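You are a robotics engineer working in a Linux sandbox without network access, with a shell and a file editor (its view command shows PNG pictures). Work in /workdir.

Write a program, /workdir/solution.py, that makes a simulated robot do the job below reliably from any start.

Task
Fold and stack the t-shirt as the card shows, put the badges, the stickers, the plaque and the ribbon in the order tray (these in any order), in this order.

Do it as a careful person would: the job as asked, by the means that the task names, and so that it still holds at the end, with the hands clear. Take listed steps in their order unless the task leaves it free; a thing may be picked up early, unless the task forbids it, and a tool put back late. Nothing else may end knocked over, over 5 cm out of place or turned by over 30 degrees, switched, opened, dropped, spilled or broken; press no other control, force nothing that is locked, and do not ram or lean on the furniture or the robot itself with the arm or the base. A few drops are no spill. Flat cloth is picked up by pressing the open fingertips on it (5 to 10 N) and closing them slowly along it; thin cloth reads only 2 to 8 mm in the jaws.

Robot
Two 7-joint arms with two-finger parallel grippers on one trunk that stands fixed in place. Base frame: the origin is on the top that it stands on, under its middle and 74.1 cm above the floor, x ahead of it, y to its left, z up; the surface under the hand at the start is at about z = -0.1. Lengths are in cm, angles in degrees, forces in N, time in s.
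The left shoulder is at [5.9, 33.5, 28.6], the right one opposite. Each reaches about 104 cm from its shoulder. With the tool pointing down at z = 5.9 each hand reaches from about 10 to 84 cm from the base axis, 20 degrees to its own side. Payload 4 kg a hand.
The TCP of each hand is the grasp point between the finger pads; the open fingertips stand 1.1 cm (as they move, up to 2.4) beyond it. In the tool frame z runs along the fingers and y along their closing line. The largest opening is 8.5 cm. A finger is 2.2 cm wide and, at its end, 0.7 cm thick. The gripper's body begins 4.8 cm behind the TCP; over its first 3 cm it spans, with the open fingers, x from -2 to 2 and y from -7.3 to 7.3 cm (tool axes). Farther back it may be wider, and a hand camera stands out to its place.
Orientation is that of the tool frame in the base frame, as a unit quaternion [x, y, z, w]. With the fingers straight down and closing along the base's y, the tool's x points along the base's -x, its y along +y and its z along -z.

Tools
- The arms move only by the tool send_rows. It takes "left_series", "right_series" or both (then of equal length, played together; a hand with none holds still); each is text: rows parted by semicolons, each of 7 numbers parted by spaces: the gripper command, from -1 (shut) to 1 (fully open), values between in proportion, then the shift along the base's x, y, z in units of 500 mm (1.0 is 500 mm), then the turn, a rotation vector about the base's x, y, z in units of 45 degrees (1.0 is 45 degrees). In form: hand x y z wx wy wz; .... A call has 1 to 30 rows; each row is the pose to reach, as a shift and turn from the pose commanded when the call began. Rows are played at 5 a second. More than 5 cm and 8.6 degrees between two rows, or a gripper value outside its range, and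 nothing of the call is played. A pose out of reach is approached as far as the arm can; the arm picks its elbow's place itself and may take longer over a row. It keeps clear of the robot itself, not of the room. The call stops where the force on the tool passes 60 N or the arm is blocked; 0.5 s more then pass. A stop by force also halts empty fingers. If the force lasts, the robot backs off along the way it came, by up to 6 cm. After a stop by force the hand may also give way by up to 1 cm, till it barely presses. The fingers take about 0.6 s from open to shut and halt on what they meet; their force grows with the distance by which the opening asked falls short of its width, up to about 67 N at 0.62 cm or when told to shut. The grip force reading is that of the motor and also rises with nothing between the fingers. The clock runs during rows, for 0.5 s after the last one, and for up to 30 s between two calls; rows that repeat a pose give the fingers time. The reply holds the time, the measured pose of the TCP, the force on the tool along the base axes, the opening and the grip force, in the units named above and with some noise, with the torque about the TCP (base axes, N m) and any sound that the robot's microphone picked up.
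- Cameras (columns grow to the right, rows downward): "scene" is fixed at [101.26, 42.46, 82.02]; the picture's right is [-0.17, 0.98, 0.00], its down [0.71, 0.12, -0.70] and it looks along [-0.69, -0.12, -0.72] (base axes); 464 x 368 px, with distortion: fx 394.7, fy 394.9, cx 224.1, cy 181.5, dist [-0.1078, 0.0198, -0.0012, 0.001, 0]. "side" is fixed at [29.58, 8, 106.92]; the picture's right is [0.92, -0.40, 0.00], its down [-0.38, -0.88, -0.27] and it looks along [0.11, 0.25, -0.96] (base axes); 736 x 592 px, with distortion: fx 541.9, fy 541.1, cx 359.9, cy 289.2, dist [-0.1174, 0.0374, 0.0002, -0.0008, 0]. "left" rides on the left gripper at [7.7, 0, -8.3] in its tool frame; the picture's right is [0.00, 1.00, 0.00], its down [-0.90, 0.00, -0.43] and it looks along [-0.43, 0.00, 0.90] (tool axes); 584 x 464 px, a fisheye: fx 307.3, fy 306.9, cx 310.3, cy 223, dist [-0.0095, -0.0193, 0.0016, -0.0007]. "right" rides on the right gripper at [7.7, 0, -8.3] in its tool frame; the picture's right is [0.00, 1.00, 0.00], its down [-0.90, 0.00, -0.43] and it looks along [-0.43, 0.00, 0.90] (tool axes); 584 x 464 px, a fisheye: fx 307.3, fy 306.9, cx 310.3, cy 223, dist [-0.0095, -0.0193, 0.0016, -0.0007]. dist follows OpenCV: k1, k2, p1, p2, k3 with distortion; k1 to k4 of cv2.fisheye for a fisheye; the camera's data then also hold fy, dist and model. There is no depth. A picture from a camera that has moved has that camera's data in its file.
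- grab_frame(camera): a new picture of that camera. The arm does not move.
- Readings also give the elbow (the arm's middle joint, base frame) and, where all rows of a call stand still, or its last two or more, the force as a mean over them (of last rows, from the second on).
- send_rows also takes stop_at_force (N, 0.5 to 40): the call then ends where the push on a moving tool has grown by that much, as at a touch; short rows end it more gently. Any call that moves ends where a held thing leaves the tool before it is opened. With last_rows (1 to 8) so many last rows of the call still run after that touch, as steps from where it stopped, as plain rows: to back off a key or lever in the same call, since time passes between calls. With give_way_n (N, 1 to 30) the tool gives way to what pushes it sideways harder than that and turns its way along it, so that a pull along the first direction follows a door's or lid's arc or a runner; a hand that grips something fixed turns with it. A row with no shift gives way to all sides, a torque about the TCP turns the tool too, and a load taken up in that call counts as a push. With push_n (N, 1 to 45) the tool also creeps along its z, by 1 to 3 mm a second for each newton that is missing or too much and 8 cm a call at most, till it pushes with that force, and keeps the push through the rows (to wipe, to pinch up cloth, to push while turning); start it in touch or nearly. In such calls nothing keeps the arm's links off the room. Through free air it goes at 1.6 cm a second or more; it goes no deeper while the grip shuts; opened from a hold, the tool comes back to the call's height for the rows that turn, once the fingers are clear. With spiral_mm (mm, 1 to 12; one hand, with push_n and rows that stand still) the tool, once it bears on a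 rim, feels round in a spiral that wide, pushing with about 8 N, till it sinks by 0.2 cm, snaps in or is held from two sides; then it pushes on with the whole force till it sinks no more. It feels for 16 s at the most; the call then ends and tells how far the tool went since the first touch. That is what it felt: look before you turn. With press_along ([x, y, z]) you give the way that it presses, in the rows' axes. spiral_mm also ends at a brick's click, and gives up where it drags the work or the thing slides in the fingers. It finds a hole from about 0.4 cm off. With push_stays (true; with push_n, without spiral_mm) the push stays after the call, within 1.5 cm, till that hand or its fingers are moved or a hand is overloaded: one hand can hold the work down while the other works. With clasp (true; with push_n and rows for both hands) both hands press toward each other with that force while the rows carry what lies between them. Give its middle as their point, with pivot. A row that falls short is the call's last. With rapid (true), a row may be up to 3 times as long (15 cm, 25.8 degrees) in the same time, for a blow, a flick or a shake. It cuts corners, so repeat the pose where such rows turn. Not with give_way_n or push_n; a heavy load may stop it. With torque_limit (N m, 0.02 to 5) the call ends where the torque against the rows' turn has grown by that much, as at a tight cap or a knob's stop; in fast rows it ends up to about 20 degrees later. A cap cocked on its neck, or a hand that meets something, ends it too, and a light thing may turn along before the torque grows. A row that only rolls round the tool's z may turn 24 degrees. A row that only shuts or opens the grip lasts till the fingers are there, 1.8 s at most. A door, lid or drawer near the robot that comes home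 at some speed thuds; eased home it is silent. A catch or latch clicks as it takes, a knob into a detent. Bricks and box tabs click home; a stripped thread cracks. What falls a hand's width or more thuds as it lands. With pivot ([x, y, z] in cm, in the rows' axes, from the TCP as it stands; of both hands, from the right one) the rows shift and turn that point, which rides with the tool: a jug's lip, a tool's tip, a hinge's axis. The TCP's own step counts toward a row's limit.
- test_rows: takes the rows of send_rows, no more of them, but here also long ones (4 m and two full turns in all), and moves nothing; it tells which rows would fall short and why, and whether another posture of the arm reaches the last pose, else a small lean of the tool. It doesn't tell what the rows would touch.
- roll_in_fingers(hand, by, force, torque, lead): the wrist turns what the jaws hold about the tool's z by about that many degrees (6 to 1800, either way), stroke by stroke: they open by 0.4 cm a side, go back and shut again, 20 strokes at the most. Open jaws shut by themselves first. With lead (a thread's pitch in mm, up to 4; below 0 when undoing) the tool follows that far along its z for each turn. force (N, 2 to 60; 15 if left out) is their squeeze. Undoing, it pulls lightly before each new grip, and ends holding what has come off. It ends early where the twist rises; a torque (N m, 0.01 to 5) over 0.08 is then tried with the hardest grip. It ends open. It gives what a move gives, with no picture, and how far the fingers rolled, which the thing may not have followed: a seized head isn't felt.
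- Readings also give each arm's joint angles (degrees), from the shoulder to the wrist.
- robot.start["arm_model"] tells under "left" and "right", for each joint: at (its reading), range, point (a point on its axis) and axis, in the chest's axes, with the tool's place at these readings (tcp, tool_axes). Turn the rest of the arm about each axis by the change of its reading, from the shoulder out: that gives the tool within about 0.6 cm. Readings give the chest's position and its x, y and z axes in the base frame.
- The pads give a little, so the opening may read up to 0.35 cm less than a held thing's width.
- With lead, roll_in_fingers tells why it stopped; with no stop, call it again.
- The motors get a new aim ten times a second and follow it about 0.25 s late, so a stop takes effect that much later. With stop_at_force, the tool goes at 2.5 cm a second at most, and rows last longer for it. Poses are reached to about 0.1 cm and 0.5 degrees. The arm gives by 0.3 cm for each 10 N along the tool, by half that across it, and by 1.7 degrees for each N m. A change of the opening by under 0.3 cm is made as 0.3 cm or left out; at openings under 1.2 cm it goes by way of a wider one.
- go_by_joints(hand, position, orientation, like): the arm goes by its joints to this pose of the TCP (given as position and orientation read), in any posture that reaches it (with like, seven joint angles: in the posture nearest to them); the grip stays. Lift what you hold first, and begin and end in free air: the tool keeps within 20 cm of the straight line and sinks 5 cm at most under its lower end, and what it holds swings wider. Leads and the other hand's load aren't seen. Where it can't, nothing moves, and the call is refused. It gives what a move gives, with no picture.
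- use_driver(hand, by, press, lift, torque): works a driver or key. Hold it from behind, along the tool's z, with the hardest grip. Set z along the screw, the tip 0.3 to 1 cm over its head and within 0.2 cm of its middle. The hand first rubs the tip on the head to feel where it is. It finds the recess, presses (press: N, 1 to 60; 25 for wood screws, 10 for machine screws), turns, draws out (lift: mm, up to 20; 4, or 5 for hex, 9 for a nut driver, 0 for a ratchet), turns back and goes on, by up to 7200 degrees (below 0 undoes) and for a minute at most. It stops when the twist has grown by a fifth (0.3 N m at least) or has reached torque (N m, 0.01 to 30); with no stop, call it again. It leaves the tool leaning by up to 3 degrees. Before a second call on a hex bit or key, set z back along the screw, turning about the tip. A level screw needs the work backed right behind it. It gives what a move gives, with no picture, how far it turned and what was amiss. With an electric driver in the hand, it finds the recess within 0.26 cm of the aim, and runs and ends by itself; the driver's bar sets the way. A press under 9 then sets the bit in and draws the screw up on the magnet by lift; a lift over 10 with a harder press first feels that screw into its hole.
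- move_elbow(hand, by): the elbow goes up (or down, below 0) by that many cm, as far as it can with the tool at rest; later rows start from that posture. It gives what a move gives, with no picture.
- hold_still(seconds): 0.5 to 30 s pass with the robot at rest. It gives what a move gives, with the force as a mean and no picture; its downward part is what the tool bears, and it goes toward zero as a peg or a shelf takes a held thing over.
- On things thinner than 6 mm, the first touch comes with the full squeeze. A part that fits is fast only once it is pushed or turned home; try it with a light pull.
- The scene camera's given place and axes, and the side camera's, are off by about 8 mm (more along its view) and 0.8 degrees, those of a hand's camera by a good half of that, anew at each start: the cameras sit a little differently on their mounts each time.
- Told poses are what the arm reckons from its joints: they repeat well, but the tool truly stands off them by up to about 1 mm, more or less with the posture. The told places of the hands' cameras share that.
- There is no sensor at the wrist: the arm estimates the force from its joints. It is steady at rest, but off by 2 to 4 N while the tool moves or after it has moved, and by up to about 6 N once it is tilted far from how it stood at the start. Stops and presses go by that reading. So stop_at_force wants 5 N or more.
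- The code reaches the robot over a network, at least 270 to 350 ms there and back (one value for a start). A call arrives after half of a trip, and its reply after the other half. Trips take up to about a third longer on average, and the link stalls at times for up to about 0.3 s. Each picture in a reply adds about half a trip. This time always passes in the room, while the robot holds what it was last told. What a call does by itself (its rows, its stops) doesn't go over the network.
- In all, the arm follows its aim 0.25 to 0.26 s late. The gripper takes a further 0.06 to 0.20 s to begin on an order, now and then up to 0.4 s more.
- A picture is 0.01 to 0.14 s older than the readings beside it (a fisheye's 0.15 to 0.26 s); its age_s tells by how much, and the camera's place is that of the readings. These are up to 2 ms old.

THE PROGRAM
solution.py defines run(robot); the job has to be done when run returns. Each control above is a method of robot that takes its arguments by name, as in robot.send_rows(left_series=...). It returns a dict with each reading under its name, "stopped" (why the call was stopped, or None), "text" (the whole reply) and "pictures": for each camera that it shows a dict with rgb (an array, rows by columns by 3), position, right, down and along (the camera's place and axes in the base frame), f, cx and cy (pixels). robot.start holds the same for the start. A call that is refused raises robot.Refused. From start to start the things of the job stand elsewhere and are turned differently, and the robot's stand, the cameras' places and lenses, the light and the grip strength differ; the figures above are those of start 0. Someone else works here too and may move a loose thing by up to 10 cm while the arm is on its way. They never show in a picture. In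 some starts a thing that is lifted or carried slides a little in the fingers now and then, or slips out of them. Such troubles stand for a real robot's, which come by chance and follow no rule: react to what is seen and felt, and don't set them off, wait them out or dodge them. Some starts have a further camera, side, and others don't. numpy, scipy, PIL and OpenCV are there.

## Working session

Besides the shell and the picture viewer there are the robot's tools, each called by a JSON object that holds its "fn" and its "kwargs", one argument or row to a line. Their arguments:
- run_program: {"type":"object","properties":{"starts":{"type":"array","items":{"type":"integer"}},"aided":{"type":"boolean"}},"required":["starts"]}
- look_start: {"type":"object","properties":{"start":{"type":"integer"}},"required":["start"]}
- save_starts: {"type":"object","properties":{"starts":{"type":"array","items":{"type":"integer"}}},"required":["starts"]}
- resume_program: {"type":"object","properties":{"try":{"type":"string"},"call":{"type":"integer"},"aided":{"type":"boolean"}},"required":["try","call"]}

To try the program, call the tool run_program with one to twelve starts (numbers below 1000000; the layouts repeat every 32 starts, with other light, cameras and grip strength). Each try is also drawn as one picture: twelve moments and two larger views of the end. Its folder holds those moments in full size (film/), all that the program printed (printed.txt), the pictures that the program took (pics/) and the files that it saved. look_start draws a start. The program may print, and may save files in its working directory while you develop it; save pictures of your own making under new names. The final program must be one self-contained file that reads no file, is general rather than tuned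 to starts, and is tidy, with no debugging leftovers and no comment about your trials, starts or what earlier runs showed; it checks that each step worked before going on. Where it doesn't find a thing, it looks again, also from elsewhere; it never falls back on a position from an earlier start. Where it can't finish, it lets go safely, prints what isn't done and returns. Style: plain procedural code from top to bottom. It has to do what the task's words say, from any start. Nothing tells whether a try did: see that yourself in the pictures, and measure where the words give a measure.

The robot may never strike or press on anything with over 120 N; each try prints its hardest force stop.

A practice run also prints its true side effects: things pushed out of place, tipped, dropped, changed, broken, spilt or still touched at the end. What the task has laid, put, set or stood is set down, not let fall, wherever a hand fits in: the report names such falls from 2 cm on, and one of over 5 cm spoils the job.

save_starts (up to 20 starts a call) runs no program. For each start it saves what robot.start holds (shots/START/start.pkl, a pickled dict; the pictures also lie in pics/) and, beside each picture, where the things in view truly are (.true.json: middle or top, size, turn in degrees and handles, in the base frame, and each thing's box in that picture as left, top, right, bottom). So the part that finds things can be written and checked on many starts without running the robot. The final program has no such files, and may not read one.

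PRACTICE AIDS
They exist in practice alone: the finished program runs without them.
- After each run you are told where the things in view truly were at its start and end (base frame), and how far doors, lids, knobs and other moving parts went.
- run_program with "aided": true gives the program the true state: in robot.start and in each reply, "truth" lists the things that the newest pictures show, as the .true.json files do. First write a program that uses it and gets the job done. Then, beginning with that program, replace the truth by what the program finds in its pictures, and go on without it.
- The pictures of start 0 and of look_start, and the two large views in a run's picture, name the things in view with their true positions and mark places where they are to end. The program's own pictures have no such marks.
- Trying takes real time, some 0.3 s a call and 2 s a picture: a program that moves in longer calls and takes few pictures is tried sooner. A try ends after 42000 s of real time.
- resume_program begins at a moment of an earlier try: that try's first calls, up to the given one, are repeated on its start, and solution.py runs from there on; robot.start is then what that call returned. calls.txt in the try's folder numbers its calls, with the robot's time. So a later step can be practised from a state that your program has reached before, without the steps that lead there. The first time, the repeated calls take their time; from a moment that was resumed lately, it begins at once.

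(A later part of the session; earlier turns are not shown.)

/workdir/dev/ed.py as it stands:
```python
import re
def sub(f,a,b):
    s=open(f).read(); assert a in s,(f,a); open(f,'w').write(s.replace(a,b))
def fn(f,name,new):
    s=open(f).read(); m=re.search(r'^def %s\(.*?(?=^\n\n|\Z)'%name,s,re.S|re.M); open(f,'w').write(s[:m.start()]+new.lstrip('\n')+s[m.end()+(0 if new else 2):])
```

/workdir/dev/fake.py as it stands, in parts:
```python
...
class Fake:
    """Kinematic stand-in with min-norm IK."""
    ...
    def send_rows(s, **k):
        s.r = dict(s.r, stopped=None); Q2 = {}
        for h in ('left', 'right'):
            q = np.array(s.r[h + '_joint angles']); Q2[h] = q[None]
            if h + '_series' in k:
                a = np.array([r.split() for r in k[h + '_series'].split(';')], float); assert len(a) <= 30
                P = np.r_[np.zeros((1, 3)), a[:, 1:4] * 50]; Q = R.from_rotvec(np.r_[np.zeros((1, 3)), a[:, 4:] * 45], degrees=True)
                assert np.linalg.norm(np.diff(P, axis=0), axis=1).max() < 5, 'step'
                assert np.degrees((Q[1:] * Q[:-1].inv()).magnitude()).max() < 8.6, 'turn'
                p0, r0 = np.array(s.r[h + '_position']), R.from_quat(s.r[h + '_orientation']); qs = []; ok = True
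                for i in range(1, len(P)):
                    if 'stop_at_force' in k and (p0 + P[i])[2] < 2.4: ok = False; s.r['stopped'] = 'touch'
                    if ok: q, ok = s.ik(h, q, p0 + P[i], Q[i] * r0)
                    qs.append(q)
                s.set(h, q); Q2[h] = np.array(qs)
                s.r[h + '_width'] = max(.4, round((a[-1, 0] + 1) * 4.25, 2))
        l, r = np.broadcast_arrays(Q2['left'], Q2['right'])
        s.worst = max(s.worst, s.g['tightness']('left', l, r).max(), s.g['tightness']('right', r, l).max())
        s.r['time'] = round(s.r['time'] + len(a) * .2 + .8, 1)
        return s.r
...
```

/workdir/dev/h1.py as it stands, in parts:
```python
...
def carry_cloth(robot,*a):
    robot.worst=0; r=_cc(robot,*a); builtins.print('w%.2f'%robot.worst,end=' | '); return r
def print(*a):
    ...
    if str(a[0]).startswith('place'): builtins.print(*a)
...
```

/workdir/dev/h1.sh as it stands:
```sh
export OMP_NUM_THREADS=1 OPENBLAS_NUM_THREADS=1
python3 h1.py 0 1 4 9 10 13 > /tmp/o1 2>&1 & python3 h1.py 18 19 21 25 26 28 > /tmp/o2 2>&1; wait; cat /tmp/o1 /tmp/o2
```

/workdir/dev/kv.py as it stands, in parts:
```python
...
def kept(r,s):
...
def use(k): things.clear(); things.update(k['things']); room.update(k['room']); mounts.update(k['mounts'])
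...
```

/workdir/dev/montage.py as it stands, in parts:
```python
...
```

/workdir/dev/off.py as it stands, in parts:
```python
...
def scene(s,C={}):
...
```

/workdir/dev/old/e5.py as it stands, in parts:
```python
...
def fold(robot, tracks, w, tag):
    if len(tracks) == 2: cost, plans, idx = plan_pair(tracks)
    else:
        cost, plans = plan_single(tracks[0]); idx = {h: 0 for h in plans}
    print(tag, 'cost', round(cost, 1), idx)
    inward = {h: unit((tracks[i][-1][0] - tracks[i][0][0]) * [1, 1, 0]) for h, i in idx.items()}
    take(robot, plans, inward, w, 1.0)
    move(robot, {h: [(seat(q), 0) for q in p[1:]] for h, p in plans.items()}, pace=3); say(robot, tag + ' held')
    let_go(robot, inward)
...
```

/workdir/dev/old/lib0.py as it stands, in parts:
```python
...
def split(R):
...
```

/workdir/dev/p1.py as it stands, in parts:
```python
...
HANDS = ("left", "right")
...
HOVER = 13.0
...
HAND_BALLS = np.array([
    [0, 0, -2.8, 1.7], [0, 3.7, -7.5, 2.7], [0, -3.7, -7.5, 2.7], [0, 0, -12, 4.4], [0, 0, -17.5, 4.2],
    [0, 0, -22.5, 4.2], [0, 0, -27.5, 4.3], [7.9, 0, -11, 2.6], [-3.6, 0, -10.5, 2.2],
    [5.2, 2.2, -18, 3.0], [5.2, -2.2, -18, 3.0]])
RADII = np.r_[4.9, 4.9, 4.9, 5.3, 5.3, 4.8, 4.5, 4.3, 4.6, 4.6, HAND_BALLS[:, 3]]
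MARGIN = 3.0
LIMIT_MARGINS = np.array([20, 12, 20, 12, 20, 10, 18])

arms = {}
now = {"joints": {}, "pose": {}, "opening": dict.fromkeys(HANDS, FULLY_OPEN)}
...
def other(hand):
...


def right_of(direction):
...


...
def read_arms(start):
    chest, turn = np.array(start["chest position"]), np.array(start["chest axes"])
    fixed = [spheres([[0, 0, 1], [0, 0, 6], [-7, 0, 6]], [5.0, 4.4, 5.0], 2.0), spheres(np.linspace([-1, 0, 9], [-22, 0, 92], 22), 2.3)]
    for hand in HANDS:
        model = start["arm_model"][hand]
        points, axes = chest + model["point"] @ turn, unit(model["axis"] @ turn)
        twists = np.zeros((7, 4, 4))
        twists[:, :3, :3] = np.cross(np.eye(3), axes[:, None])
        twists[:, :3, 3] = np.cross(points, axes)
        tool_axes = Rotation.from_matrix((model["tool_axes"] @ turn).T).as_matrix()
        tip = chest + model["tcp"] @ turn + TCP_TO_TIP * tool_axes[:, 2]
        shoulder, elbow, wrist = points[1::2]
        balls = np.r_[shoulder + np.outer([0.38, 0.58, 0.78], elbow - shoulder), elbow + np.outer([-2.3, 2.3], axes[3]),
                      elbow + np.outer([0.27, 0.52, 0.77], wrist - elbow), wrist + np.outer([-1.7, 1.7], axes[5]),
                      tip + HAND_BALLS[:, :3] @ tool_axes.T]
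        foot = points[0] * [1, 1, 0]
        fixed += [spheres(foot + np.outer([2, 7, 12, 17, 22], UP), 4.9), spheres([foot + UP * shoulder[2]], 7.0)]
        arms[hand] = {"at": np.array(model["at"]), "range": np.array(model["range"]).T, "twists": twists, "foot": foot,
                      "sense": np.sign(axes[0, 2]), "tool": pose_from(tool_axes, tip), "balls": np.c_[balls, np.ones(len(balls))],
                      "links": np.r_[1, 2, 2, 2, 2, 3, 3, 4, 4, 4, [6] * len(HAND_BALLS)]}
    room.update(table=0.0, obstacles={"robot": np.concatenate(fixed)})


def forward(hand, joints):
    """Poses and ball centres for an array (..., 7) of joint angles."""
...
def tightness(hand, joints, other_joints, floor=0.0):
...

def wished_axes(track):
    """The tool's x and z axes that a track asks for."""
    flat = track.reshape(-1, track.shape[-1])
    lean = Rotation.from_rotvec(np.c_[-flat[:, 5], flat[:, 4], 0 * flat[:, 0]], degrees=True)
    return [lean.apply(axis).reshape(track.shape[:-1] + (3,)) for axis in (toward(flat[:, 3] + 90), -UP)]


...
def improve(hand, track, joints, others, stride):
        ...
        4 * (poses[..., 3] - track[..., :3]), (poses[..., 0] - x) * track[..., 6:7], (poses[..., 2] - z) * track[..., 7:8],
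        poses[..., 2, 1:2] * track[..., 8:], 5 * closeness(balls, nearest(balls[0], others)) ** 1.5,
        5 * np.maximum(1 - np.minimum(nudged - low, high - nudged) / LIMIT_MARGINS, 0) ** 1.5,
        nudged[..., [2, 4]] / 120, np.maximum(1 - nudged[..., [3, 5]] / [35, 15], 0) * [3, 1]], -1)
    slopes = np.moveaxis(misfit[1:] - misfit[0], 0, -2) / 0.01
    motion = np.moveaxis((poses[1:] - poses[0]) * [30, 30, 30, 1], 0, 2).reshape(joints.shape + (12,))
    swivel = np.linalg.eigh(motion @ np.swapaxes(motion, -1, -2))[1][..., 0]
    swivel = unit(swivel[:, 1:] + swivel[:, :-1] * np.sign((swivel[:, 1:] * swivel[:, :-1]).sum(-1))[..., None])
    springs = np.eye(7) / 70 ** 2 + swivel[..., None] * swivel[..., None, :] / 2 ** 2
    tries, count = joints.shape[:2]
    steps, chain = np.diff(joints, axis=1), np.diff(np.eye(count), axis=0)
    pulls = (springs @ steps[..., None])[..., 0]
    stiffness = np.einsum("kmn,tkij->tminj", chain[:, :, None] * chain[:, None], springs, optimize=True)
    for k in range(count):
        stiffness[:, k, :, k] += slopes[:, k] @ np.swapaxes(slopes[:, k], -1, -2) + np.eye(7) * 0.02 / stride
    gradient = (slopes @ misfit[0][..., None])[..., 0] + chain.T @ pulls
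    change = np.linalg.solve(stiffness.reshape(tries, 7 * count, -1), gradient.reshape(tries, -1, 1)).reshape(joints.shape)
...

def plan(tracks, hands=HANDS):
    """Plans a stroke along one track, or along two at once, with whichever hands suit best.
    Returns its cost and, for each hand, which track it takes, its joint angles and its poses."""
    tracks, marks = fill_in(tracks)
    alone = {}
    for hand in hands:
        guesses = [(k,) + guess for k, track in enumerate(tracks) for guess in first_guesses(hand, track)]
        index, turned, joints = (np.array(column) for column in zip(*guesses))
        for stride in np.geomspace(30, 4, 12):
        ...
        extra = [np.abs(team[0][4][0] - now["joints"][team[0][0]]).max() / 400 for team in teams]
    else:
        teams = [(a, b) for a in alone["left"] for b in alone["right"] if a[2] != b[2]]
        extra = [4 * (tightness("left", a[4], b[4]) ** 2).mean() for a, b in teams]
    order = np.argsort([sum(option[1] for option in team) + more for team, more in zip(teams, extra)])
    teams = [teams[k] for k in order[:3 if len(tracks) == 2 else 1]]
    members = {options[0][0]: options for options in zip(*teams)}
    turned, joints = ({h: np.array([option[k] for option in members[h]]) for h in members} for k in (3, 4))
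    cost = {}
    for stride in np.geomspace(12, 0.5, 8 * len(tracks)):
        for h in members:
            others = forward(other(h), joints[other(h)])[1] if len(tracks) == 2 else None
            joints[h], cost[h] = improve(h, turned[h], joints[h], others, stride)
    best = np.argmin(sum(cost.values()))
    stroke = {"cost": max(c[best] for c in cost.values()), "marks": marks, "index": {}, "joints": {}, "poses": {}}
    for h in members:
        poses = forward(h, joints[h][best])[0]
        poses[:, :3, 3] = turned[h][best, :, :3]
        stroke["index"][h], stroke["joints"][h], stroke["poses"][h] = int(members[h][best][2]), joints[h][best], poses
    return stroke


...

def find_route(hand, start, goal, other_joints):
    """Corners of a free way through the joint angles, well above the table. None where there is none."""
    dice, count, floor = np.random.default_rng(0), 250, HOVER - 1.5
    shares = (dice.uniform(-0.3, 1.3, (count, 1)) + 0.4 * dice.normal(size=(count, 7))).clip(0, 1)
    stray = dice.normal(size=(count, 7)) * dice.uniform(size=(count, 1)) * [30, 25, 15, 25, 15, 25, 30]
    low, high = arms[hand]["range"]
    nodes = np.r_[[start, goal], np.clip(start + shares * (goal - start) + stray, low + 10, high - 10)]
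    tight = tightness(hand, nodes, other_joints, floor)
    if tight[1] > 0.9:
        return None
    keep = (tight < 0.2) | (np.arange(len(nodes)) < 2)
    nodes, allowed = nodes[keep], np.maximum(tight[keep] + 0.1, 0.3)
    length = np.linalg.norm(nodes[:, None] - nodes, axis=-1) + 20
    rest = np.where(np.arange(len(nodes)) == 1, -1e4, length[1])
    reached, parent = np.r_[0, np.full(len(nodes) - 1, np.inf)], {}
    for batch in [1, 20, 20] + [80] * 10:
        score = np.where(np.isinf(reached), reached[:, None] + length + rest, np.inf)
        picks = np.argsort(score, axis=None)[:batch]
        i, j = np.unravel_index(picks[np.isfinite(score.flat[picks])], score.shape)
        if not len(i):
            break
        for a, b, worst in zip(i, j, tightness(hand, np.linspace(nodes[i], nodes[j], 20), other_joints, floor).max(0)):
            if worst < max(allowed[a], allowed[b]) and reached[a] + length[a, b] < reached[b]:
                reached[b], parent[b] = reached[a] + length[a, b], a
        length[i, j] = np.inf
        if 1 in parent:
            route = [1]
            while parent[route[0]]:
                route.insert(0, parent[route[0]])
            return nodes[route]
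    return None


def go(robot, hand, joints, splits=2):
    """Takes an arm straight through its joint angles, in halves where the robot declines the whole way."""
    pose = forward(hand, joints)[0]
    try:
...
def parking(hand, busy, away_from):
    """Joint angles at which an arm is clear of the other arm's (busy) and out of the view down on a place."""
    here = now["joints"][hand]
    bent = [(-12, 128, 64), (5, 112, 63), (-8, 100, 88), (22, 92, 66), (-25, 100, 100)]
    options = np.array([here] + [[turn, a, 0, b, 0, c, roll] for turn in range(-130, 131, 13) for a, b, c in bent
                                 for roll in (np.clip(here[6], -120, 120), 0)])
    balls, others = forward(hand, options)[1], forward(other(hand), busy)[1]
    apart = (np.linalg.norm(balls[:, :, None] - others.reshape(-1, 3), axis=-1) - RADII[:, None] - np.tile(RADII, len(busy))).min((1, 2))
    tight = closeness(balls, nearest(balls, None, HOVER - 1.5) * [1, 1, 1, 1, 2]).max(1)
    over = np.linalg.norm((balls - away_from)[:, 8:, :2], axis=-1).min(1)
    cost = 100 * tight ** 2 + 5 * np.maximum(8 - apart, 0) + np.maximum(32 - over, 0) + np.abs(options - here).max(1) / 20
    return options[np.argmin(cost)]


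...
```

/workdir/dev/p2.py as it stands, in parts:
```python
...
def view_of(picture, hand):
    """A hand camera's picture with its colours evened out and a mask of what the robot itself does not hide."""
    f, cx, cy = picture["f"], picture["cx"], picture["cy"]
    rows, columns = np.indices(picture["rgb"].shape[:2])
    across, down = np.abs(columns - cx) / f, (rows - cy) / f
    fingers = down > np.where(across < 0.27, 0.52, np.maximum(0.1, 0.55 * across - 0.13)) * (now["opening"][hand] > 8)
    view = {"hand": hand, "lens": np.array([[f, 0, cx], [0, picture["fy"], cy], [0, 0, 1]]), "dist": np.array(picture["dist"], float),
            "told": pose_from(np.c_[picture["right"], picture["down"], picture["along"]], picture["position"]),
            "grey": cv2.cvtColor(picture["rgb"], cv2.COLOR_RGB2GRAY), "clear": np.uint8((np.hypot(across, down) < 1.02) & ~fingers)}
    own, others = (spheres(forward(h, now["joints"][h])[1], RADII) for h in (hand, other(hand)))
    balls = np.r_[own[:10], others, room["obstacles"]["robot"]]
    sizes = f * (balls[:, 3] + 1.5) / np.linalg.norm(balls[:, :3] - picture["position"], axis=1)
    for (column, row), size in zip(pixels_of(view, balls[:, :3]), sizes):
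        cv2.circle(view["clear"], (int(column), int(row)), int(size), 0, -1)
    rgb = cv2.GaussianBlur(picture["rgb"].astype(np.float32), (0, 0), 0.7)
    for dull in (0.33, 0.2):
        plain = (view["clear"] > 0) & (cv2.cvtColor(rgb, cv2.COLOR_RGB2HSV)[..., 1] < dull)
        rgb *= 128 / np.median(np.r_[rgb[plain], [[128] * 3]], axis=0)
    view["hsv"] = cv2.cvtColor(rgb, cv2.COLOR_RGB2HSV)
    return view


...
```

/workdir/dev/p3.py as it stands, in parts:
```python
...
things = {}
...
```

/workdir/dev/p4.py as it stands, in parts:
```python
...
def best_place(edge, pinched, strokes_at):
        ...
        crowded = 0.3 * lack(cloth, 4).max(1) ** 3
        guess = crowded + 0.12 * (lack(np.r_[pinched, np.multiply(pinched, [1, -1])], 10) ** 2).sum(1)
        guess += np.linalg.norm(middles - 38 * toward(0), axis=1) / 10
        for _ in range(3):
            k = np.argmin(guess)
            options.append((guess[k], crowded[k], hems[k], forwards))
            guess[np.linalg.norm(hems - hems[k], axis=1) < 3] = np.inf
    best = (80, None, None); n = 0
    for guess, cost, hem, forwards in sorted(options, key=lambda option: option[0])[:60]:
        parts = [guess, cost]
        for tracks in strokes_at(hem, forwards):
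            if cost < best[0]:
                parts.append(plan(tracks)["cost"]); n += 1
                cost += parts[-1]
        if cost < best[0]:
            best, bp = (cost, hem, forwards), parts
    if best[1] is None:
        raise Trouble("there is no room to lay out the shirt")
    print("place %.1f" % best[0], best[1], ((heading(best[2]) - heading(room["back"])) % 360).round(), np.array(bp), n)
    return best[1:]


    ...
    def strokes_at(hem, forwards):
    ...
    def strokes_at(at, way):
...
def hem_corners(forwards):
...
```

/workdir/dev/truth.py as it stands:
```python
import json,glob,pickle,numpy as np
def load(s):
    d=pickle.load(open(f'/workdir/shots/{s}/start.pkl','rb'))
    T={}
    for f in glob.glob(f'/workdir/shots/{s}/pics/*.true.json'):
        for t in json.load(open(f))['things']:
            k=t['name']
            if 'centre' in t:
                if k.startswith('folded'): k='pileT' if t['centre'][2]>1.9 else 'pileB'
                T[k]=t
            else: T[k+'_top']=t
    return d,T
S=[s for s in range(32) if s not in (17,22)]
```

```bash
cd /workdir/dev; cat > x.py <<'E'
from ed import *
sub('fake.py',"""        s.worst = max(s.worst, s.g['tightness']('left', l, r).max(), s.g['tightness']('right', r, l).max())
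""","""        G = s.g
        for h, a_, b_ in (('left', l, r), ('right', r, l)):
            B = G['forward'](h, a_)[1]; N = G['nearest'](B, G['forward'](G['other'](h), b_)[1]); c = G['closeness'](B, N); i, j = np.unravel_index(c.argmax(), c.shape)
            if c.max() > s.worst: s.worst = c.max(); s.why = f"{h[0]} row {i}/{len(c)} ball {j} tip {G['forward'](h, a_[i])[0][:3, 3]} obs {N[i, j, :4] if N[i, j, 3] < 99 else N[i, j, :3] / 1e5} q{a_[i].round()}"
""")
sub('h1.py',"builtins.print('w%.2f'%robot.worst,end=' | ')","builtins.print('w%.2f'%robot.worst,end=' | ' if robot.worst<.7 else ' '+robot.why+'\\n')")
E
python3 x.py; python3 h1.py 4 9 13 0 18
```

```text
== 4 0.3 w0.13 | 7.1 w3.18 l row 21/30 ball 9 tip [ 22.2 -22.4  47.4] obs [20.8 -7.7 79.9  4.6] q[71. 20. -5. 52.  3. 84. 16.]
3.2 w0.04 | 5.8 w3.49 l row 4/10 ball 5 tip [ 13.3 -24.6   2.2] obs [21.3 -5.6 48.3  4.5] q[ 69.  54.   6.  81. -42.  56.  60.]
18.5 w1.03 l row 6/10 ball 18 tip [22.3 15.9  7.5] obs [28.9 11.4 19.7  2.6] q[ 69.  19.  10. 135.  13.  35. 133.]
3.1 w1.37 l row 9/30 ball 18 tip [30.5 -0.  22.6] obs [25.7 -0.8 33.   2.6] q[ 46.  23.   1.  90. -10.  75. -50.]
268.9
== 9 6.4 w0.84 r row 12/15 ball 8 tip [ -2.1 -17.8   3.6] obs [-7.   0.  32.7  2.3] q[108.  30. -15. 136.  14.  36.  12.]
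1.7 w0.52 | 6.6 w0.04 | 2.8 w0.36 | 21.2 w0.69 | 2.2 w1.35 l row 6/30 ball 18 tip [31.6  0.  16.1] obs [27.1 -0.2 26.   2.6] q[ 34.  31. -17.  92.  -1.  68. -44.]
260.6
== 13 2.9 w0.25 | 7.6 w0.41 | 2.2 w0.04 | 2.1 w1.01 l row 6/9 ball 8 tip [ 15.3 -23.9   6.2] obs [ 13.3 -28.   41.9   4.9] q[  85.   49.   20.   78.  -32.   59. -132.]
15.2 w1.04 l row 15/21 ball 18 tip [19.3  7.4 10.5] obs [25.3  4.1 22.6  2.6] q[ 76.  13.   8. 133.   9.  32. 119.]
2.3 w1.21 l row 9/30 ball 18 tip [30.9  1.2 22.5] obs [25.6  0.3 33.2  2.6] q[ 37.  22.  -9.  92.  -7.  74. -48.]
254.5
== 0 5.5 w0.04 | 0.8 w0.27 | 1.3 w0.52 | 1.5 w0.04 | 6.3 w1.09 l row 6/9 ball 17 tip [ 38.1 -13.5   8.5] obs [ 28.9 -15.6  19.    2.2] q[ 43.  48. -10.  74.  -6.  61. 114.]
1.0 w0.21 | 240.8
== 18 1.3 w0.26 | 0.8 w0.30 | 0.4 w0.04 | 1.8 w0.55 | 1.2 w0.17 | 10.2 w3.41 l row 25/30 ball 16 tip [  4.8 -54.3   9.4] obs [  6.  -33.   28.6   7. ] q[ 77.  66. -31.  52.  37.  27.   2.]
268.3
```

```bash
cd /workdir/dev; cat > t23.py <<'E'
exec(open('off.py').read())
for s in (1,10,19,21):
    _,J,goals=pickle.load(open(f'/tmp/fail{s}.pkl','rb')); scene(s); now['joints']=J
    print(s,*[f"{h} {J[h].round()} -> {goals[h].round()} tip {forward(h,goals[h])[0][:3,3]}" for h in HANDS],sep='\n  ')
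    print('  goal tight',[tightness(h,goals[h],goals[other(h)],HOVER-1.5).round(2) for h in HANDS])
    for h in HANDS:
        o=other(h); p=parking(o,np.linspace(J[h],goals[h],6),forward(h,goals[h])[0][:3,3])
        print('  first',h,[r is not None for r in (find_route(h,J[h],goals[h],J[o]),find_route(o,J[o],goals[o],goals[h]),find_route(o,J[o],p,J[h]),find_route(h,J[h],goals[h],p),find_route(o,p,goals[o],goals[h]))])
E
python3 t23.py
```

```text
1
  left [ 54.  28. -23.  54.  11.  99. 131.] -> [102.  29.   8.  97.  -1.  62.  29.] tip [ 1.9 -8.4 14. ]
  right [ 130.   -8.    0.  100.    0.   88. -120.] -> [ 73.  17.  -9. 117.  -1.  46. -29.] tip [10.2  1.6 14. ]
  goal tight [np.float64(0.11), np.float64(0.05)]
  first left [False, True, False, True, True]
  first right [True, False, True, True, False]
10
  left [ 39. -12.   0. 128.   0.  64. 120.] -> [72. 61. 11. 34. -0. 78. 72.] tip [ 36.1 -32.8  14. ]
  right [ 27. -11. -13.  98.  -4.  92. -75.] -> [ 19.  25.   5. 104.   4.  53.  23.] tip [ 46.3 -24.8  14. ]
  goal tight [np.float64(0.08), np.float64(0.08)]
  first left [False, True, True, True, False]
  first right [True, False, True, True, False]
19
  left [ 26. -12.   0. 128.   0.  64. 120.] -> [70. 61. 14. 34. -3. 80. 71.] tip [ 38.9 -30.1  13.2]
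  right [ 32.  -8.  -9.  97.  -3.  90. -72.] -> [ 21.  28.   3. 100.   4.  54.  25.] tip [ 48.3 -21.1  13.2]
  goal tight [np.float64(0.07), np.float64(0.07)]
  first left [False, True, True, True, False]
  first right [True, False, True, True, False]
21
  left [ 112.   33.   17.   92.   -1.   52. -157.] -> [  77.   30.   23.   41.  -12.  107. -107.] tip [ 25.5 -15.5  41.9]
  right [ 80.  25.  -7. 105.  13.  54. -33.] -> [130. -12.   0. 128.   0.  64.   0.] tip [ -6.6 -18.2  22.6]
  goal tight [np.float64(0.0), np.float64(0.0)]
  first left [False, True, True, True, False]
  first right [False, True, False, True, True]
```

```bash
cd /workdir/dev; cat > x.py <<'E'
from ed import *
sub('p1.py','RADII = np.r_[4.9, 4.9, 4.9, 5.3, 5.3, 4.8, 4.5, 4.3, 4.6, 4.6,','RADII = np.r_[4.9, 4.9, 4.9, 4.9, 5.3, 5.3, 4.8, 4.6, 4.4, 4.3, 4.6, 4.6,')
sub('p1.py','[0.38, 0.58, 0.78]','[0.26, 0.45, 0.64, 0.82]')
sub('p1.py','[0.27, 0.52, 0.77]','[0.22, 0.42, 0.62, 0.81]')
sub('p1.py','np.r_[1, 2, 2, 2, 2, 3, 3, 4, 4, 4,','np.r_[1, 1, 2, 2, 2, 2, 3, 3, 4, 4, 4, 4,')
sub('p1.py','[:, 8:, :2]','[:, 10:, :2]'); sub('p2.py','own[:10]','own[:-len(HAND_BALLS)]')
sub('p1.py','[20, 12, 20, 12, 20, 10, 18]','[20, 12, 20, 8, 20, 8, 14]')
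sub('p1.py','swivel[..., None, :] / 2 ** 2','swivel[..., None, :] / np.clip(stride / 3, 0.4, 2) ** 2')
sub('p1.py','def plan(tracks, hands=HANDS):','def plan(tracks, hands=HANDS, finely=True):')
sub('p1.py','''    cost = {}
    for stride in np.geomspace(12''','''    if finely:
        halves = lambda a: (np.repeat(a, 2, axis=1)[:, 1:] + np.repeat(a, 2, axis=1)[:, :-1]) / 2
        turned, joints, marks = {h: halves(turned[h]) for h in members}, {h: halves(joints[h]) for h in members}, 2 * marks
    cost = {}
    for stride in np.geomspace(12''')
fn('p1.py','find_route','''
def find_route(hand, start, goal, other_joints):
    """Corners of a free way through the joint angles, well above the table; None where none is found.
    Two trees of free ways grow from both ends toward the same random aims until they meet."""
    along = lambda a, b: tightness(hand, np.linspace(a, b, 30), other_joints, HOVER - 1.5)
    direct = along(start, goal)
    if direct[-1] > 0.95:
        return None
    if direct.max() < max(direct[0] + 0.1, direct[-1] + 0.1, 0.3):
        return [goal]
    dice, (low, high) = np.random.default_rng(0), arms[hand]["range"]
    trees = [[([end], max(tight + 0.1, 0.3))] for end, tight in ((start, direct[0]), (goal, direct[-1]))]
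    for spread in np.linspace(0.5, 2, 120):
        shares = (dice.uniform(-0.5, 1.5, (10, 1)) + 0.4 * dice.normal(size=(10, 7))).clip(0, 1)
        stray = spread * dice.normal(size=(10, 7)) * dice.uniform(size=(10, 1)) * [30, 25, 15, 25, 15, 25, 30]
        aims, arrived = np.clip(start + shares * (goal - start) + stray, low + 12, high - 12), [{}, {}]
        for tree, ways in zip(trees, arrived):
            tips = np.array([way[-1] for way, _ in tree])
            nearby = np.linalg.norm((tips[:, None] - aims) * [4, 4, 3, 3, 2, 2, 1], axis=-1).argmin(0)
            for k, tight in enumerate(along(tips[nearby], aims).T):
                way, allowed = tree[nearby[k]]
                free = np.argmax(np.r_[tight, np.inf] > allowed)
                if free == len(tight):
                    ways[k] = way + [aims[k]]
                    tree.append((ways[k], np.clip(tight[-1] + 0.1, 0.3, allowed)))
                elif free > 3:
                    tree.append((way + [way[-1] + (aims[k] - way[-1]) * 0.7 * free / len(tight)], allowed))
        routes = [way + arrived[1][k][-2::-1] for k, way in arrived[0].items() if k in arrived[1]]
        if routes:
            route = min(routes, key=lambda way: np.abs(np.diff(way, axis=0)).max(1).sum())
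            for k in range(len(route) - 2, 0, -1):
                if along(route[k - 1], route[k + 1]).max() < 0.3:
                    del route[k]
            return route[1:]
    return None
''')
sub('p4.py','''    for guess, cost, hem, forwards in sorted(options, key=lambda option: option[0])[:60]:
        parts = [guess, cost]
        for tracks in strokes_at(hem, forwards):
            if cost < best[0]:
                parts.append(plan(tracks)["cost"]); n += 1
                cost += parts[-1]
        if cost < best[0]:
            best, bp = (cost, hem, forwards), parts
''','''    for guess, crowded, hem, forwards in sorted(options, key=lambda option: option[0])[:60]:
        strokes = list(strokes_at(hem, forwards))
        costs = np.zeros(len(strokes))
        for finely, k in itertools.product((False, True), range(len(strokes))):
            if crowded + costs.sum() < best[0] - 1:
                costs[k] = plan(strokes[k], finely=finely)["cost"]; n += 1
        if crowded + costs.sum() < best[0] - 1:
            best, bp = (crowded + costs.sum(), hem, forwards), np.r_[guess, crowded, costs]
''')
E
python3 x.py; time python3 t23.py | grep first; time NEW=1 bash h1.sh
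```

```text
  first left [False, False, False, False, False]
  first right [False, False, False, False, False]
  first left [False, False, False, False, False]
  first right [False, False, False, False, False]
  first left [False, False, False, False, False]
  first right [False, False, False, False, False]
  first left [False, False, False, False, False]
  first right [False, False, False, False, False]
== 0 TROUBLE 0 the pile cannot be found
== 1 TROUBLE 0 the pile cannot be found
== 4 TROUBLE 0 the pile cannot be found
== 9 TROUBLE 0 the pile cannot be found
== 10 TROUBLE 0 the pile cannot be found
== 13 TROUBLE 0 the pile cannot be found
== 18 TROUBLE 0 the pile cannot be found
== 19 TROUBLE 0 the pile cannot be found
== 21 TROUBLE 0 the pile cannot be found
== 25 TROUBLE 0 the pile cannot be found
== 26 TROUBLE 0 the pile cannot be found
== 28 TROUBLE 0 the pile cannot be found
real	0m0.695s
user	0m0.834s
sys	0m0.057s

real	0m3.395s
user	0m6.437s
sys	0m0.229s
```

```bash
cd /workdir/dev; sed -i 's/\[0.26, 0.45, 0.64, 0.82\]/[0.37, 0.53, 0.68, 0.83]/; s/np.r_\[1, 1, 2, 2, 2, 2, 3/np.r_[1, 2, 2, 2, 2, 2, 3/' p1.py; time python3 t23.py | grep first; time NEW=1 bash h1.sh
```

```text
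  first left [False, True, True, True, True]
  first right [True, True, True, True, True]
  first left [False, True, True, True, True]
  first right [True, True, True, True, True]
  first left [False, True, True, True, True]
  first right [True, True, True, True, True]
  first left [True, True, True, True, True]
  first right [False, True, True, True, True]
== 0 place 11.6 [16.  24.6 -0.1] 160.0 [6.1 2.  0.7 0.8 1.4 1.3 5.4] 49
place 4.8 [36.6 17.  -0.1] 90.0 [1.5 0.  0.7 4.1] 108
4.1 w0.38 | 1.8 w0.41 | 1.5 w0.51 | 1.3 w0.07 | 6.6 w1.09 l row 6/9 ball 19 tip [ 37.2 -13.4   8.5] obs [ 27.7 -16.   19.1   2.2] q[ 46.  47.  -7.  74.  -6.  62. 112.]
0.7 w0.20 | 271.3
== 1 place 17.7 [ 7.6 -2.8  0. ] 270.0 [8.  2.1 1.3 1.1 7.8 1.8 3.6] 42
place 1.3 [32.8 -2.   0. ] 180.0 [2.  0.  1.1 0.2] 41
0.2 w0.07 | 1.1 w0.40 | 8.4 w0.24 | 0.1 w0.05 | 3.2 w0.57 | 1.2 w0.54 | 250.6
== 4 place 28.7 [ 14.1 -26.1  -0.2] 20.0 [14.5  7.7  4.5  1.6  1.8  2.4 10.7] 55
place 1.8 [26.5  3.5 -0.2] 200.0 [3.1 0.9 0.8 0.1] 32
0.1 w0.21 | 48.9 TROUBLE 1 the arms cannot reach there
== 9 place 31.4 [ 11.5 -26.1  -0.2] 20.0 [19.8  7.   4.   3.8  4.2  2.1 10.3] 62
place 7.9 [ 34.8 -12.3  -0.2] 110.0 [5.1 0.3 1.4 6.3] 100
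6.3 w0.40 | 1.3 w0.60 | 3.5 w0.14 | 1.5 w0.39 | 10.4 w1.31 l row 4/11 ball 20 tip [24.7 14.6  2.1] obs [30.7 10.9 14.2  2.6] q[ 54.  28.   3. 138.  15.  17. 145.]
3.6 w1.41 l row 9/30 ball 20 tip [32.6  0.8 17.2] obs [27.9  1.3 27.5  2.6] q[ 35.  30. -15.  90.   0.  71. -45.]
282.3
== 10 place 7.8 [ 41.2 -28.5   0. ] 90.0 [5.2 0.5 3.2 0.9 0.9 1.5 0.8] 103
place 0.6 [40.  -4.2  0. ] 180.0 [1.7 0.  0.3 0.3] 22
0.3 w0.06 | 0.3 w0.04 | 1.1 w0.14 | 1.2 w0.05 | 1.3 w0.43 | 3.2 w0.26 | 254.0
== 13 place 19.1 [ 13.1 -25.6  -0.3] 20.0 [7.1 0.9 2.8 2.9 2.9 1.  8.6] 101
place 4.7 [18.7 -0.4 -0.3] 270.0 [2.  0.3 1.5 2.9] 99
2.9 w0.26 | 7.8 w0.42 | 3.3 w0.14 | 1.3 w0.39 | 9.9 w1.02 l row 20/28 ball 20 tip [21.6  4.8 11.8] obs [27.6  1.9 23.9  2.6] q[ 74.  13.   9. 129.   7.  32. 136.]
2.3 w1.38 l row 9/30 ball 20 tip [33.9 -0.2 17.1] obs [29.2  0.6 27.4  2.6] q[ 36.  32. -12.  87.  -2.  72. -41.]
273.9
== 18 place 37.2 [ 8.8  1.  -0.4] 350.0 [ 1.2  0.3 23.1  3.3  0.1  0.  10.3] 308
place 1.6 [22.9  9.1 -0.4] 330.0 [0.3 0.  1.  0.6] 69
0.6 w0.20 | 1.0 w0.34 | 0.1 w0.06 | 0.0 w0.05 | 5.1 w0.86 l row 11/30 ball 19 tip [15.8 -8.1 11.8] obs [19.7  1.9 22.4  2.2] q[ 103.   32.   27.  101.   -3.   55. -140.]
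31.7 TROUBLE 5 the arms cannot reach there
== 19 place 5.0 [ 43.8 -25.2  -0.8] 90.0 [3.5 0.4 3.5 0.2 0.  0.4 0.4] 97
place 1.2 [ 22.8 -22.9  -0.8] 0.0 [1.3 0.  0.6 0.7] 66
0.7 w0.34 | 0.6 w0.26 | 0.0 w0.04 | 0.6 w0.05 | 0.6 w0.41 | 3.5 w0.25 | 259.0
== 21 place 10.8 [ 6.1 -5.1 -0.1] 280.0 [5.6 0.9 2.5 1.2 3.3 1.2 1.7] 98
place 1.7 [34.7  0.2 -0.1] 180.0 [1.7 0.  1.2 0.5] 67
0.5 w0.40 | 1.3 w0.31 | 3.7 w0.36 | 0.1 w0.09 | 6.7 w0.39 | 2.5 w0.57 | 274.0
== 25 TROUBLE 0 there is no room to lay out the shirt
== 26 place 17.8 [40.8 26.4 -0.7] 90.0 [18.1  8.3  6.1  0.9  1.7  0.   0.7] 87
place 1.8 [35.3 22.  -0.7] 90.0 [1.7 0.  1.2 0.7] 77
0.7 w0.42 | 3.0 w0.61 | 1.4 w0.05 | 0.0 w0.04 | 0.5 w0.47 | 1.1 w0.31 | 272.8
== 28 place 57.5 [ 10.  -28.   -0.9] 20.0 [28.  17.9 11.9  4.9  6.4  3.8 12.6] 129
place 3.7 [30.8  0.3 -0.9] 190.0 [3.4 0.6 1.7 1.3] 32
1.3 w0.18 | 1.7 w3.86 l row 2/30 ball 10 tip [ 18.5 -19.5  47.3] obs [14.7 -7.1 78.4  4.6] q[82. 15. 11. 59. -7. 84. 28.]
7.1 w0.16 | 5.1 w0.46 | 13.9 w0.35 | 5.1 w1.45 l row 12/30 ball 20 tip [30.7 -2.8 16.7] obs [26.4 -3.1 26.5  2.6] q[ 26.  36. -36.  88.  11.  71. -63.]
287.2
real	0m9.199s
user	0m9.269s
sys	0m0.121s

real	4m11.939s
user	7m10.778s
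sys	0m2.513s
```

```bash
cd /workdir/dev; cat > x.py <<'E'
from ed import *
sub('h1.py',"    robot.worst=0; r=","    pickle.dump((a,dict(now['joints'])),open(f'/tmp/tr{s}_{stage}.pkl','wb')); robot.worst=0; r=")
E
python3 x.py; python3 h1.py 28 13 4 >/dev/null; cat > t24.py <<'E'
exec(open('off.py').read()); from fake import Fake
for a in sys.argv[1:]:
    s=int(a.split('_')[0]); scene(s); (tr,*_),now['joints']=pickle.load(open(f'/tmp/tr{a}.pkl','rb')); st=plan(tr); f=Fake(s,globals()); print(a,st['cost'],st['marks']); q={h:st['joints'][h][0] for h in HANDS}
    for i in range(len(st['joints']['left'])):
        for h in HANDS:
            P=st['poses'][h][i]; q[h],ok=f.ik(h,q[h],P[:3,3]-2.4*P[:3,2],Rotation.from_matrix(P[:3,:3]))
        J=[st['joints'][h][i] for h in HANDS]
        if i<22: print(i,*['%s %s'%(st['poses'][h][i,:3,3].round().astype(int),st['joints'][h][i].round().astype(int)) for h in HANDS],'%.2f %.2f dev %.0f'%(tightness('left',*J),tightness('left',q['left'],q['right']),max(abs(q[h]-j).max() for h,j in zip(HANDS,J))))
E
python3 t24.py 28_1 13_5
```

```text
28_1 1.7195605267847025 [ 0  4  8 14 20 26 28 34 38 40 42 44]
0 [36 -7 13] [ 67  34  21  90 -15  58 -12] [11  6 13] [ 77  22  -9 110   5  47  63] 0.00 0.00 dev 0
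1 [36 -7 10] [ 67  38  21  92 -16  54 -12] [11  6 10] [ 77  27  -8 112   6  42  63] 0.00 0.00 dev 0
2 [36 -7  6] [ 66  41  20  93 -17  49 -11] [11  6  6] [ 78  31  -7 114   7  36  62] 0.00 0.00 dev 0
3 [36 -7  3] [ 65  44  18  95 -18  44  -8] [11  6  3] [ 82  35  -5 115   9  31  58] 0.08 0.09 dev 0
4 [36 -7 -1] [ 63  49  16  92 -20  44  -7] [11  6 -1] [ 85  40  -1 115  11  27  55] 0.11 0.15 dev 0
5 [35 -9  4] [ 67  43  19  93 -18  47 -12] [10  5  4] [ 79  31  -7 118   7  31  60] 0.04 0.07 dev 1
6 [ 34 -11  10] [ 71  39  22  89 -16  54 -17] [ 9  3 10] [ 78  23  -9 118   5  39  62] 0.00 0.00 dev 1
7 [ 33 -12  15] [ 75  35  24  85 -14  60 -22] [ 8  1 15] [ 78  16 -10 116   4  48  60] 0.00 0.00 dev 1
8 [ 32 -14  20] [ 78  33  25  79 -11  67 -26] [ 7  0 20] [ 80   8 -10 114   3  57  54] 0.01 0.04 dev 1
9 [ 30 -16  24] [ 77  32  24  73 -13  73 -24] [ 7 -1 24] [ 81   3 -11 111   4  65  51] 0.02 0.04 dev 1
10 [ 28 -19  29] [ 77  31  22  66 -15  79 -22] [ 7 -3 29] [ 81   0 -10 106   3  73  49] 0.01 0.04 dev 1
11 [ 27 -22  33] [ 76  31  20  59 -17  83 -20] [ 6 -4 33] [ 80  -3 -10 100   1  82  45] 0.00 0.00 dev 1
12 [ 25 -24  37] [ 75  30  18  52 -19  86 -17] [ 6 -5 37] [ 80  -5 -10  94   1  89  41] 0.00 0.00 dev 1
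13 [ 23 -27  42] [ 76  30  16  46 -20  87 -14] [ 6 -6 42] [ 80  -7 -10  88   1  97  37] 0.00 0.00 dev 1
14 [ 21 -29  46] [ 79  29  16  42 -17  85 -10] [ 6 -7 46] [ 80  -8 -11  82   1 103  33] 0.00 0.00 dev 1
15 [ 21 -27  46] [ 77  24  13  49 -17  83   3] [11 -5 46] [ 77  -6 -10  80   7 101  26] 0.04 0.05 dev 1
16 [ 20 -24  46] [ 73  20  10  56 -21  82  16] [16 -2 46] [ 75  -6 -11  82  14  95  13] 0.06 0.06 dev 1
17 [ 19 -21  47] [ 72  17   9  60 -20  83  24] [21  0 47] [ 71  -9 -13  89  21  82 -17] 0.12 0.12 dev 1
18 [ 18 -18  47] [88 12  6 65 11 80 38] [26  2 47] [58  2  5 72 -8 91 -2] 0.05 0.06 dev 4
19 [ 17 -15  47] [86 12  4 63  9 87 50] [31  4 47] [58  8  7 65 -6 92 -4] 0.05 0.10 dev 4
20 [ 16 -13  47] [84 10  3 63  6 91 62] [36  6 47] [ 57  14   9  58  -4  92 -11] 0.04 0.14 dev 4
21 [17 -7 47] [79  7  4 66  2 95 76] [38  6 47] [ 57  18  11  52  -4  97 -19] 0.00 0.00 dev 4
13_5 2.248267622886611 [ 0  4  6 10 16 22 24 26 28 30 32 34]
0 [37  7 14] [ 17  31 -23  98   1  60  -7] [25 13 14] [  66   31  -12   95   22   52 -125] 0.11 0.11 dev 0
1 [37  7 10] [ 27  35 -17  97   8  60 -19] [25 13 10] [  69   39  -12   90   25   58 -120] 0.16 0.17 dev 0
2 [37  7  7] [ 28  39 -16  98   9  55 -20] [25 13  7] [  69   42  -12   91   26   54 -122] 0.18 0.19 dev 0
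3 [37  7  3] [ 28  42 -15 100  10  50 -21] [25 13  3] [  69   45  -11   93   28   50 -123] 0.20 0.22 dev 0
4 [37  7  0] [ 29  46 -14 100  11  46 -21] [25 13  0] [  69   48  -10   94   29   45 -124] 0.23 0.26 dev 0
5 [36  4  6] [ 31  43 -16  94   7  59 -24] [24 10  6] [  64   39  -16  100   28   46 -112] 0.18 0.19 dev 0
6 [35  1 11] [ 41  36 -12  91   9  66 -38] [23  8 11] [ 49  33 -29 101  21  53 -86] 0.07 0.07 dev 0
7 [34  0 15] [ 41  35 -12  86   5  72 -43] [22  5 15] [ 40  25 -37 108  18  50 -71] 0.09 0.10 dev 1
8 [33 -1 19] [ 32  31 -14  88  -7  72 -40] [20  2 19] [ 16   6 -43 129 -17  25 -68] 0.09 0.10 dev 4
9 [32 -2 22] [ 28  29 -18  85 -10  75 -31] [19  0 22] [ 14  -4 -43 126 -18  38 -50] 0.06 0.07 dev 8
10 [32 -4 26] [ 32  20 -16  90 -11  69 -45] [18 -3 26] [ 13 -12 -36 123 -24  52 -42] 0.06 0.06 dev 11
11 [32 -7 26] [ 35  17 -14  95 -14  58 -61] [20 -8 26] [ 12 -15 -28 124 -21  58 -32] 0.08 0.08 dev 10
12 [ 32 -10  26] [ 43  15 -10  98 -11  50 -83] [ 21 -14  26] [ 12 -17 -18 125 -18  63 -16] 0.07 0.07 dev 9
13 [ 32 -13  27] [  50   14   -8  100   -7   41 -100] [ 23 -19  27] [ 14 -18  -8 125 -12  67   4] 0.07 0.07 dev 9
14 [ 32 -16  27] [  58   17   -4   95   -1   42 -117] [ 25 -25  27] [ 14 -16   2 123  -7  70  23] 0.07 0.07 dev 8
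15 [ 32 -19  27] [  64   21    0   89    2   45 -129] [ 26 -30  27] [ 14 -14   8 121  -1  73  38] 0.07 0.07 dev 8
16 [ 32 -23  27] [  69   26    3   79    4   53 -139] [ 28 -35  27] [ 13  -9  15 117   3  76  56] 0.05 0.05 dev 7
17 [ 30 -27  27] [  74   30    5   74    2   53 -152] [ 28 -39  27] [ 10  -7  23 115   3  76  76] 0.06 0.06 dev 7
18 [ 27 -32  27] [  76   33    6   70   -1   52 -161] [ 28 -43  27] [  8  -5  29 114   5  75  91] 0.07 0.07 dev 7
19 [ 25 -36  27] [  74   38    3   62   -7   54 -162] [ 28 -47  27] [  5  -1  33 112   5  75 107] 0.08 0.08 dev 6
20 [ 22 -41  26] [  73   43   -1   55  -12   55 -162] [ 27 -51  26] [  1   5  36 108   5  77 126] 0.08 0.08 dev 6
21 [ 20 -45  26] [  72   47   -3   50  -16   52 -162] [ 27 -55  26] [ -1   9  36 105   9  76 143] 0.07 0.07 dev 5
```

```bash
cd /workdir/dev; cat > x.py <<'E'
from ed import *
sub('p1.py','''[0, 0, -12, 4.4], [0, 0, -17.5, 4.2],
    [0, 0, -22.5, 4.2], [0, 0, -27.5, 4.3], [7.9, 0, -11, 2.6], [-3.6, 0, -10.5, 2.2],
    [5.2, 2.2, -18, 3.0], [5.2, -2.2, -18, 3.0]])''','''[0, 0, -12, 4.7], [0, 0, -17.5, 4.2],
    [0, 0, -22.5, 4.2], [0, 0, -27.5, 4.3], [6.9, 0, -11.3, 2.8], [5.2, 2.2, -18, 3.0], [5.2, -2.2, -18, 3.0]])''')
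sub('p1.py','''    best = np.argmin(sum(cost.values()))
''','''    if len(tracks) == 2:
        passing = {h: halved(halved(joints[h])) for h in HANDS}
        cost = {h: np.maximum(cost[h], 25 * tightness(h, passing[h], passing[other(h)]).max(1) ** 3) for h in HANDS} if finely else cost
    best = np.argmin(sum(cost.values()))
''')
sub('p1.py','''    if len(tracks) == 2:
        passing''','''    if finely and len(tracks) == 2:
        passing''')
sub('p1.py',' for h in HANDS} if finely else cost',' for h in HANDS}')
sub('p1.py','''        halves = lambda a: (np.repeat(a, 2, axis=1)[:, 1:] + np.repeat(a, 2, axis=1)[:, :-1]) / 2
''','')
sub('p1.py','halves(','halved(')
sub('p1.py','def wished_axes','''def halved(series):
    """Series (tries, stations, values) with a further station in the middle of each step."""
    doubled = np.repeat(series, 2, axis=1)
    return (doubled[:, 1:] + doubled[:, :-1]) / 2


def wished_axes''')
E
python3 x.py; python3 t21.py | sed -n 4,5p; cat > t25.py <<'E'
exec(open('kv.py').read())
for s in (0,1,4,18,26,10,19,21,25,11):
    K=kept('014',s); o=[]
    for k in K[:2]:
        use(k); M=np.c_[k['way'],right_of(k['way'])]; P=(things['shirt']-k['at'])@M
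        o+=[((np.array(hem_corners(k['way']))-k['at'])@M).ravel(),np.r_[P[:,0].max(),P[:,1].min(),P[:,1].max()]]
    print(s,*o)
E
python3 t25.py
```

```text
trunk bad max 0.7067780108160031 ok min -0.7841489828881363
col bad max 0.5617900319129889 ok min -0.4288690994556683
0 [ 8.8 21.3  5.3 -8.1] [ 34.8 -18.7  21.6] [  0.5  14.8   0.7 -15. ] [ 43.1 -20.2  21.8]
1 [  8.   20.3   3.6 -10.2] [ 35.8 -19.8  21.6] [ -0.   14.6   0.7 -15.7] [ 44.1 -19.9  22.1]
4 [ 7.5 20.6  3.2 -8. ] [ 36.  -19.8  21.8]
18 [ 7.6 20.7  2.5 -8.4] [ 34.9 -19.1  21. ] [  0.9  15.2   1.6 -14. ] [ 43.5 -19.9  20.2]
26 [ 8.5 21.6  2.1 -8.7] [ 35.3 -19.7  21.9] [  1.1  15.9   1.  -15. ] [ 44.3 -23.6  22. ]
10 [  8.5  18.6   5.2 -11.7] [ 35.8 -21.1  20.7] [  0.5  15.6   1.  -15.1] [ 44.8 -22.5  25.1]
19 [ 8.4 20.5  3.5 -9.8] [ 35.7 -21.2  21.3] [  0.3  15.1   0.  -15.3] [ 43.8 -24.9  23.5]
21 [  9.3  19.2   5.3 -10.6] [ 35.8 -20.8  20.7] [  0.3  14.9  -0.1 -14.9] [ 43.4 -24.3  24. ]
25 [  8.   19.6   3.9 -10.6] [ 35.4 -19.1  21. ] [  0.4  14.7   0.2 -15. ] [ 43.6 -20.4  20.6]
11 [ 8.2 21.1  2.8 -9.9] [ 36.1 -20.5  21.8] [  0.4  15.4   0.  -15.2] [ 43.7 -21.6  22.1]
```

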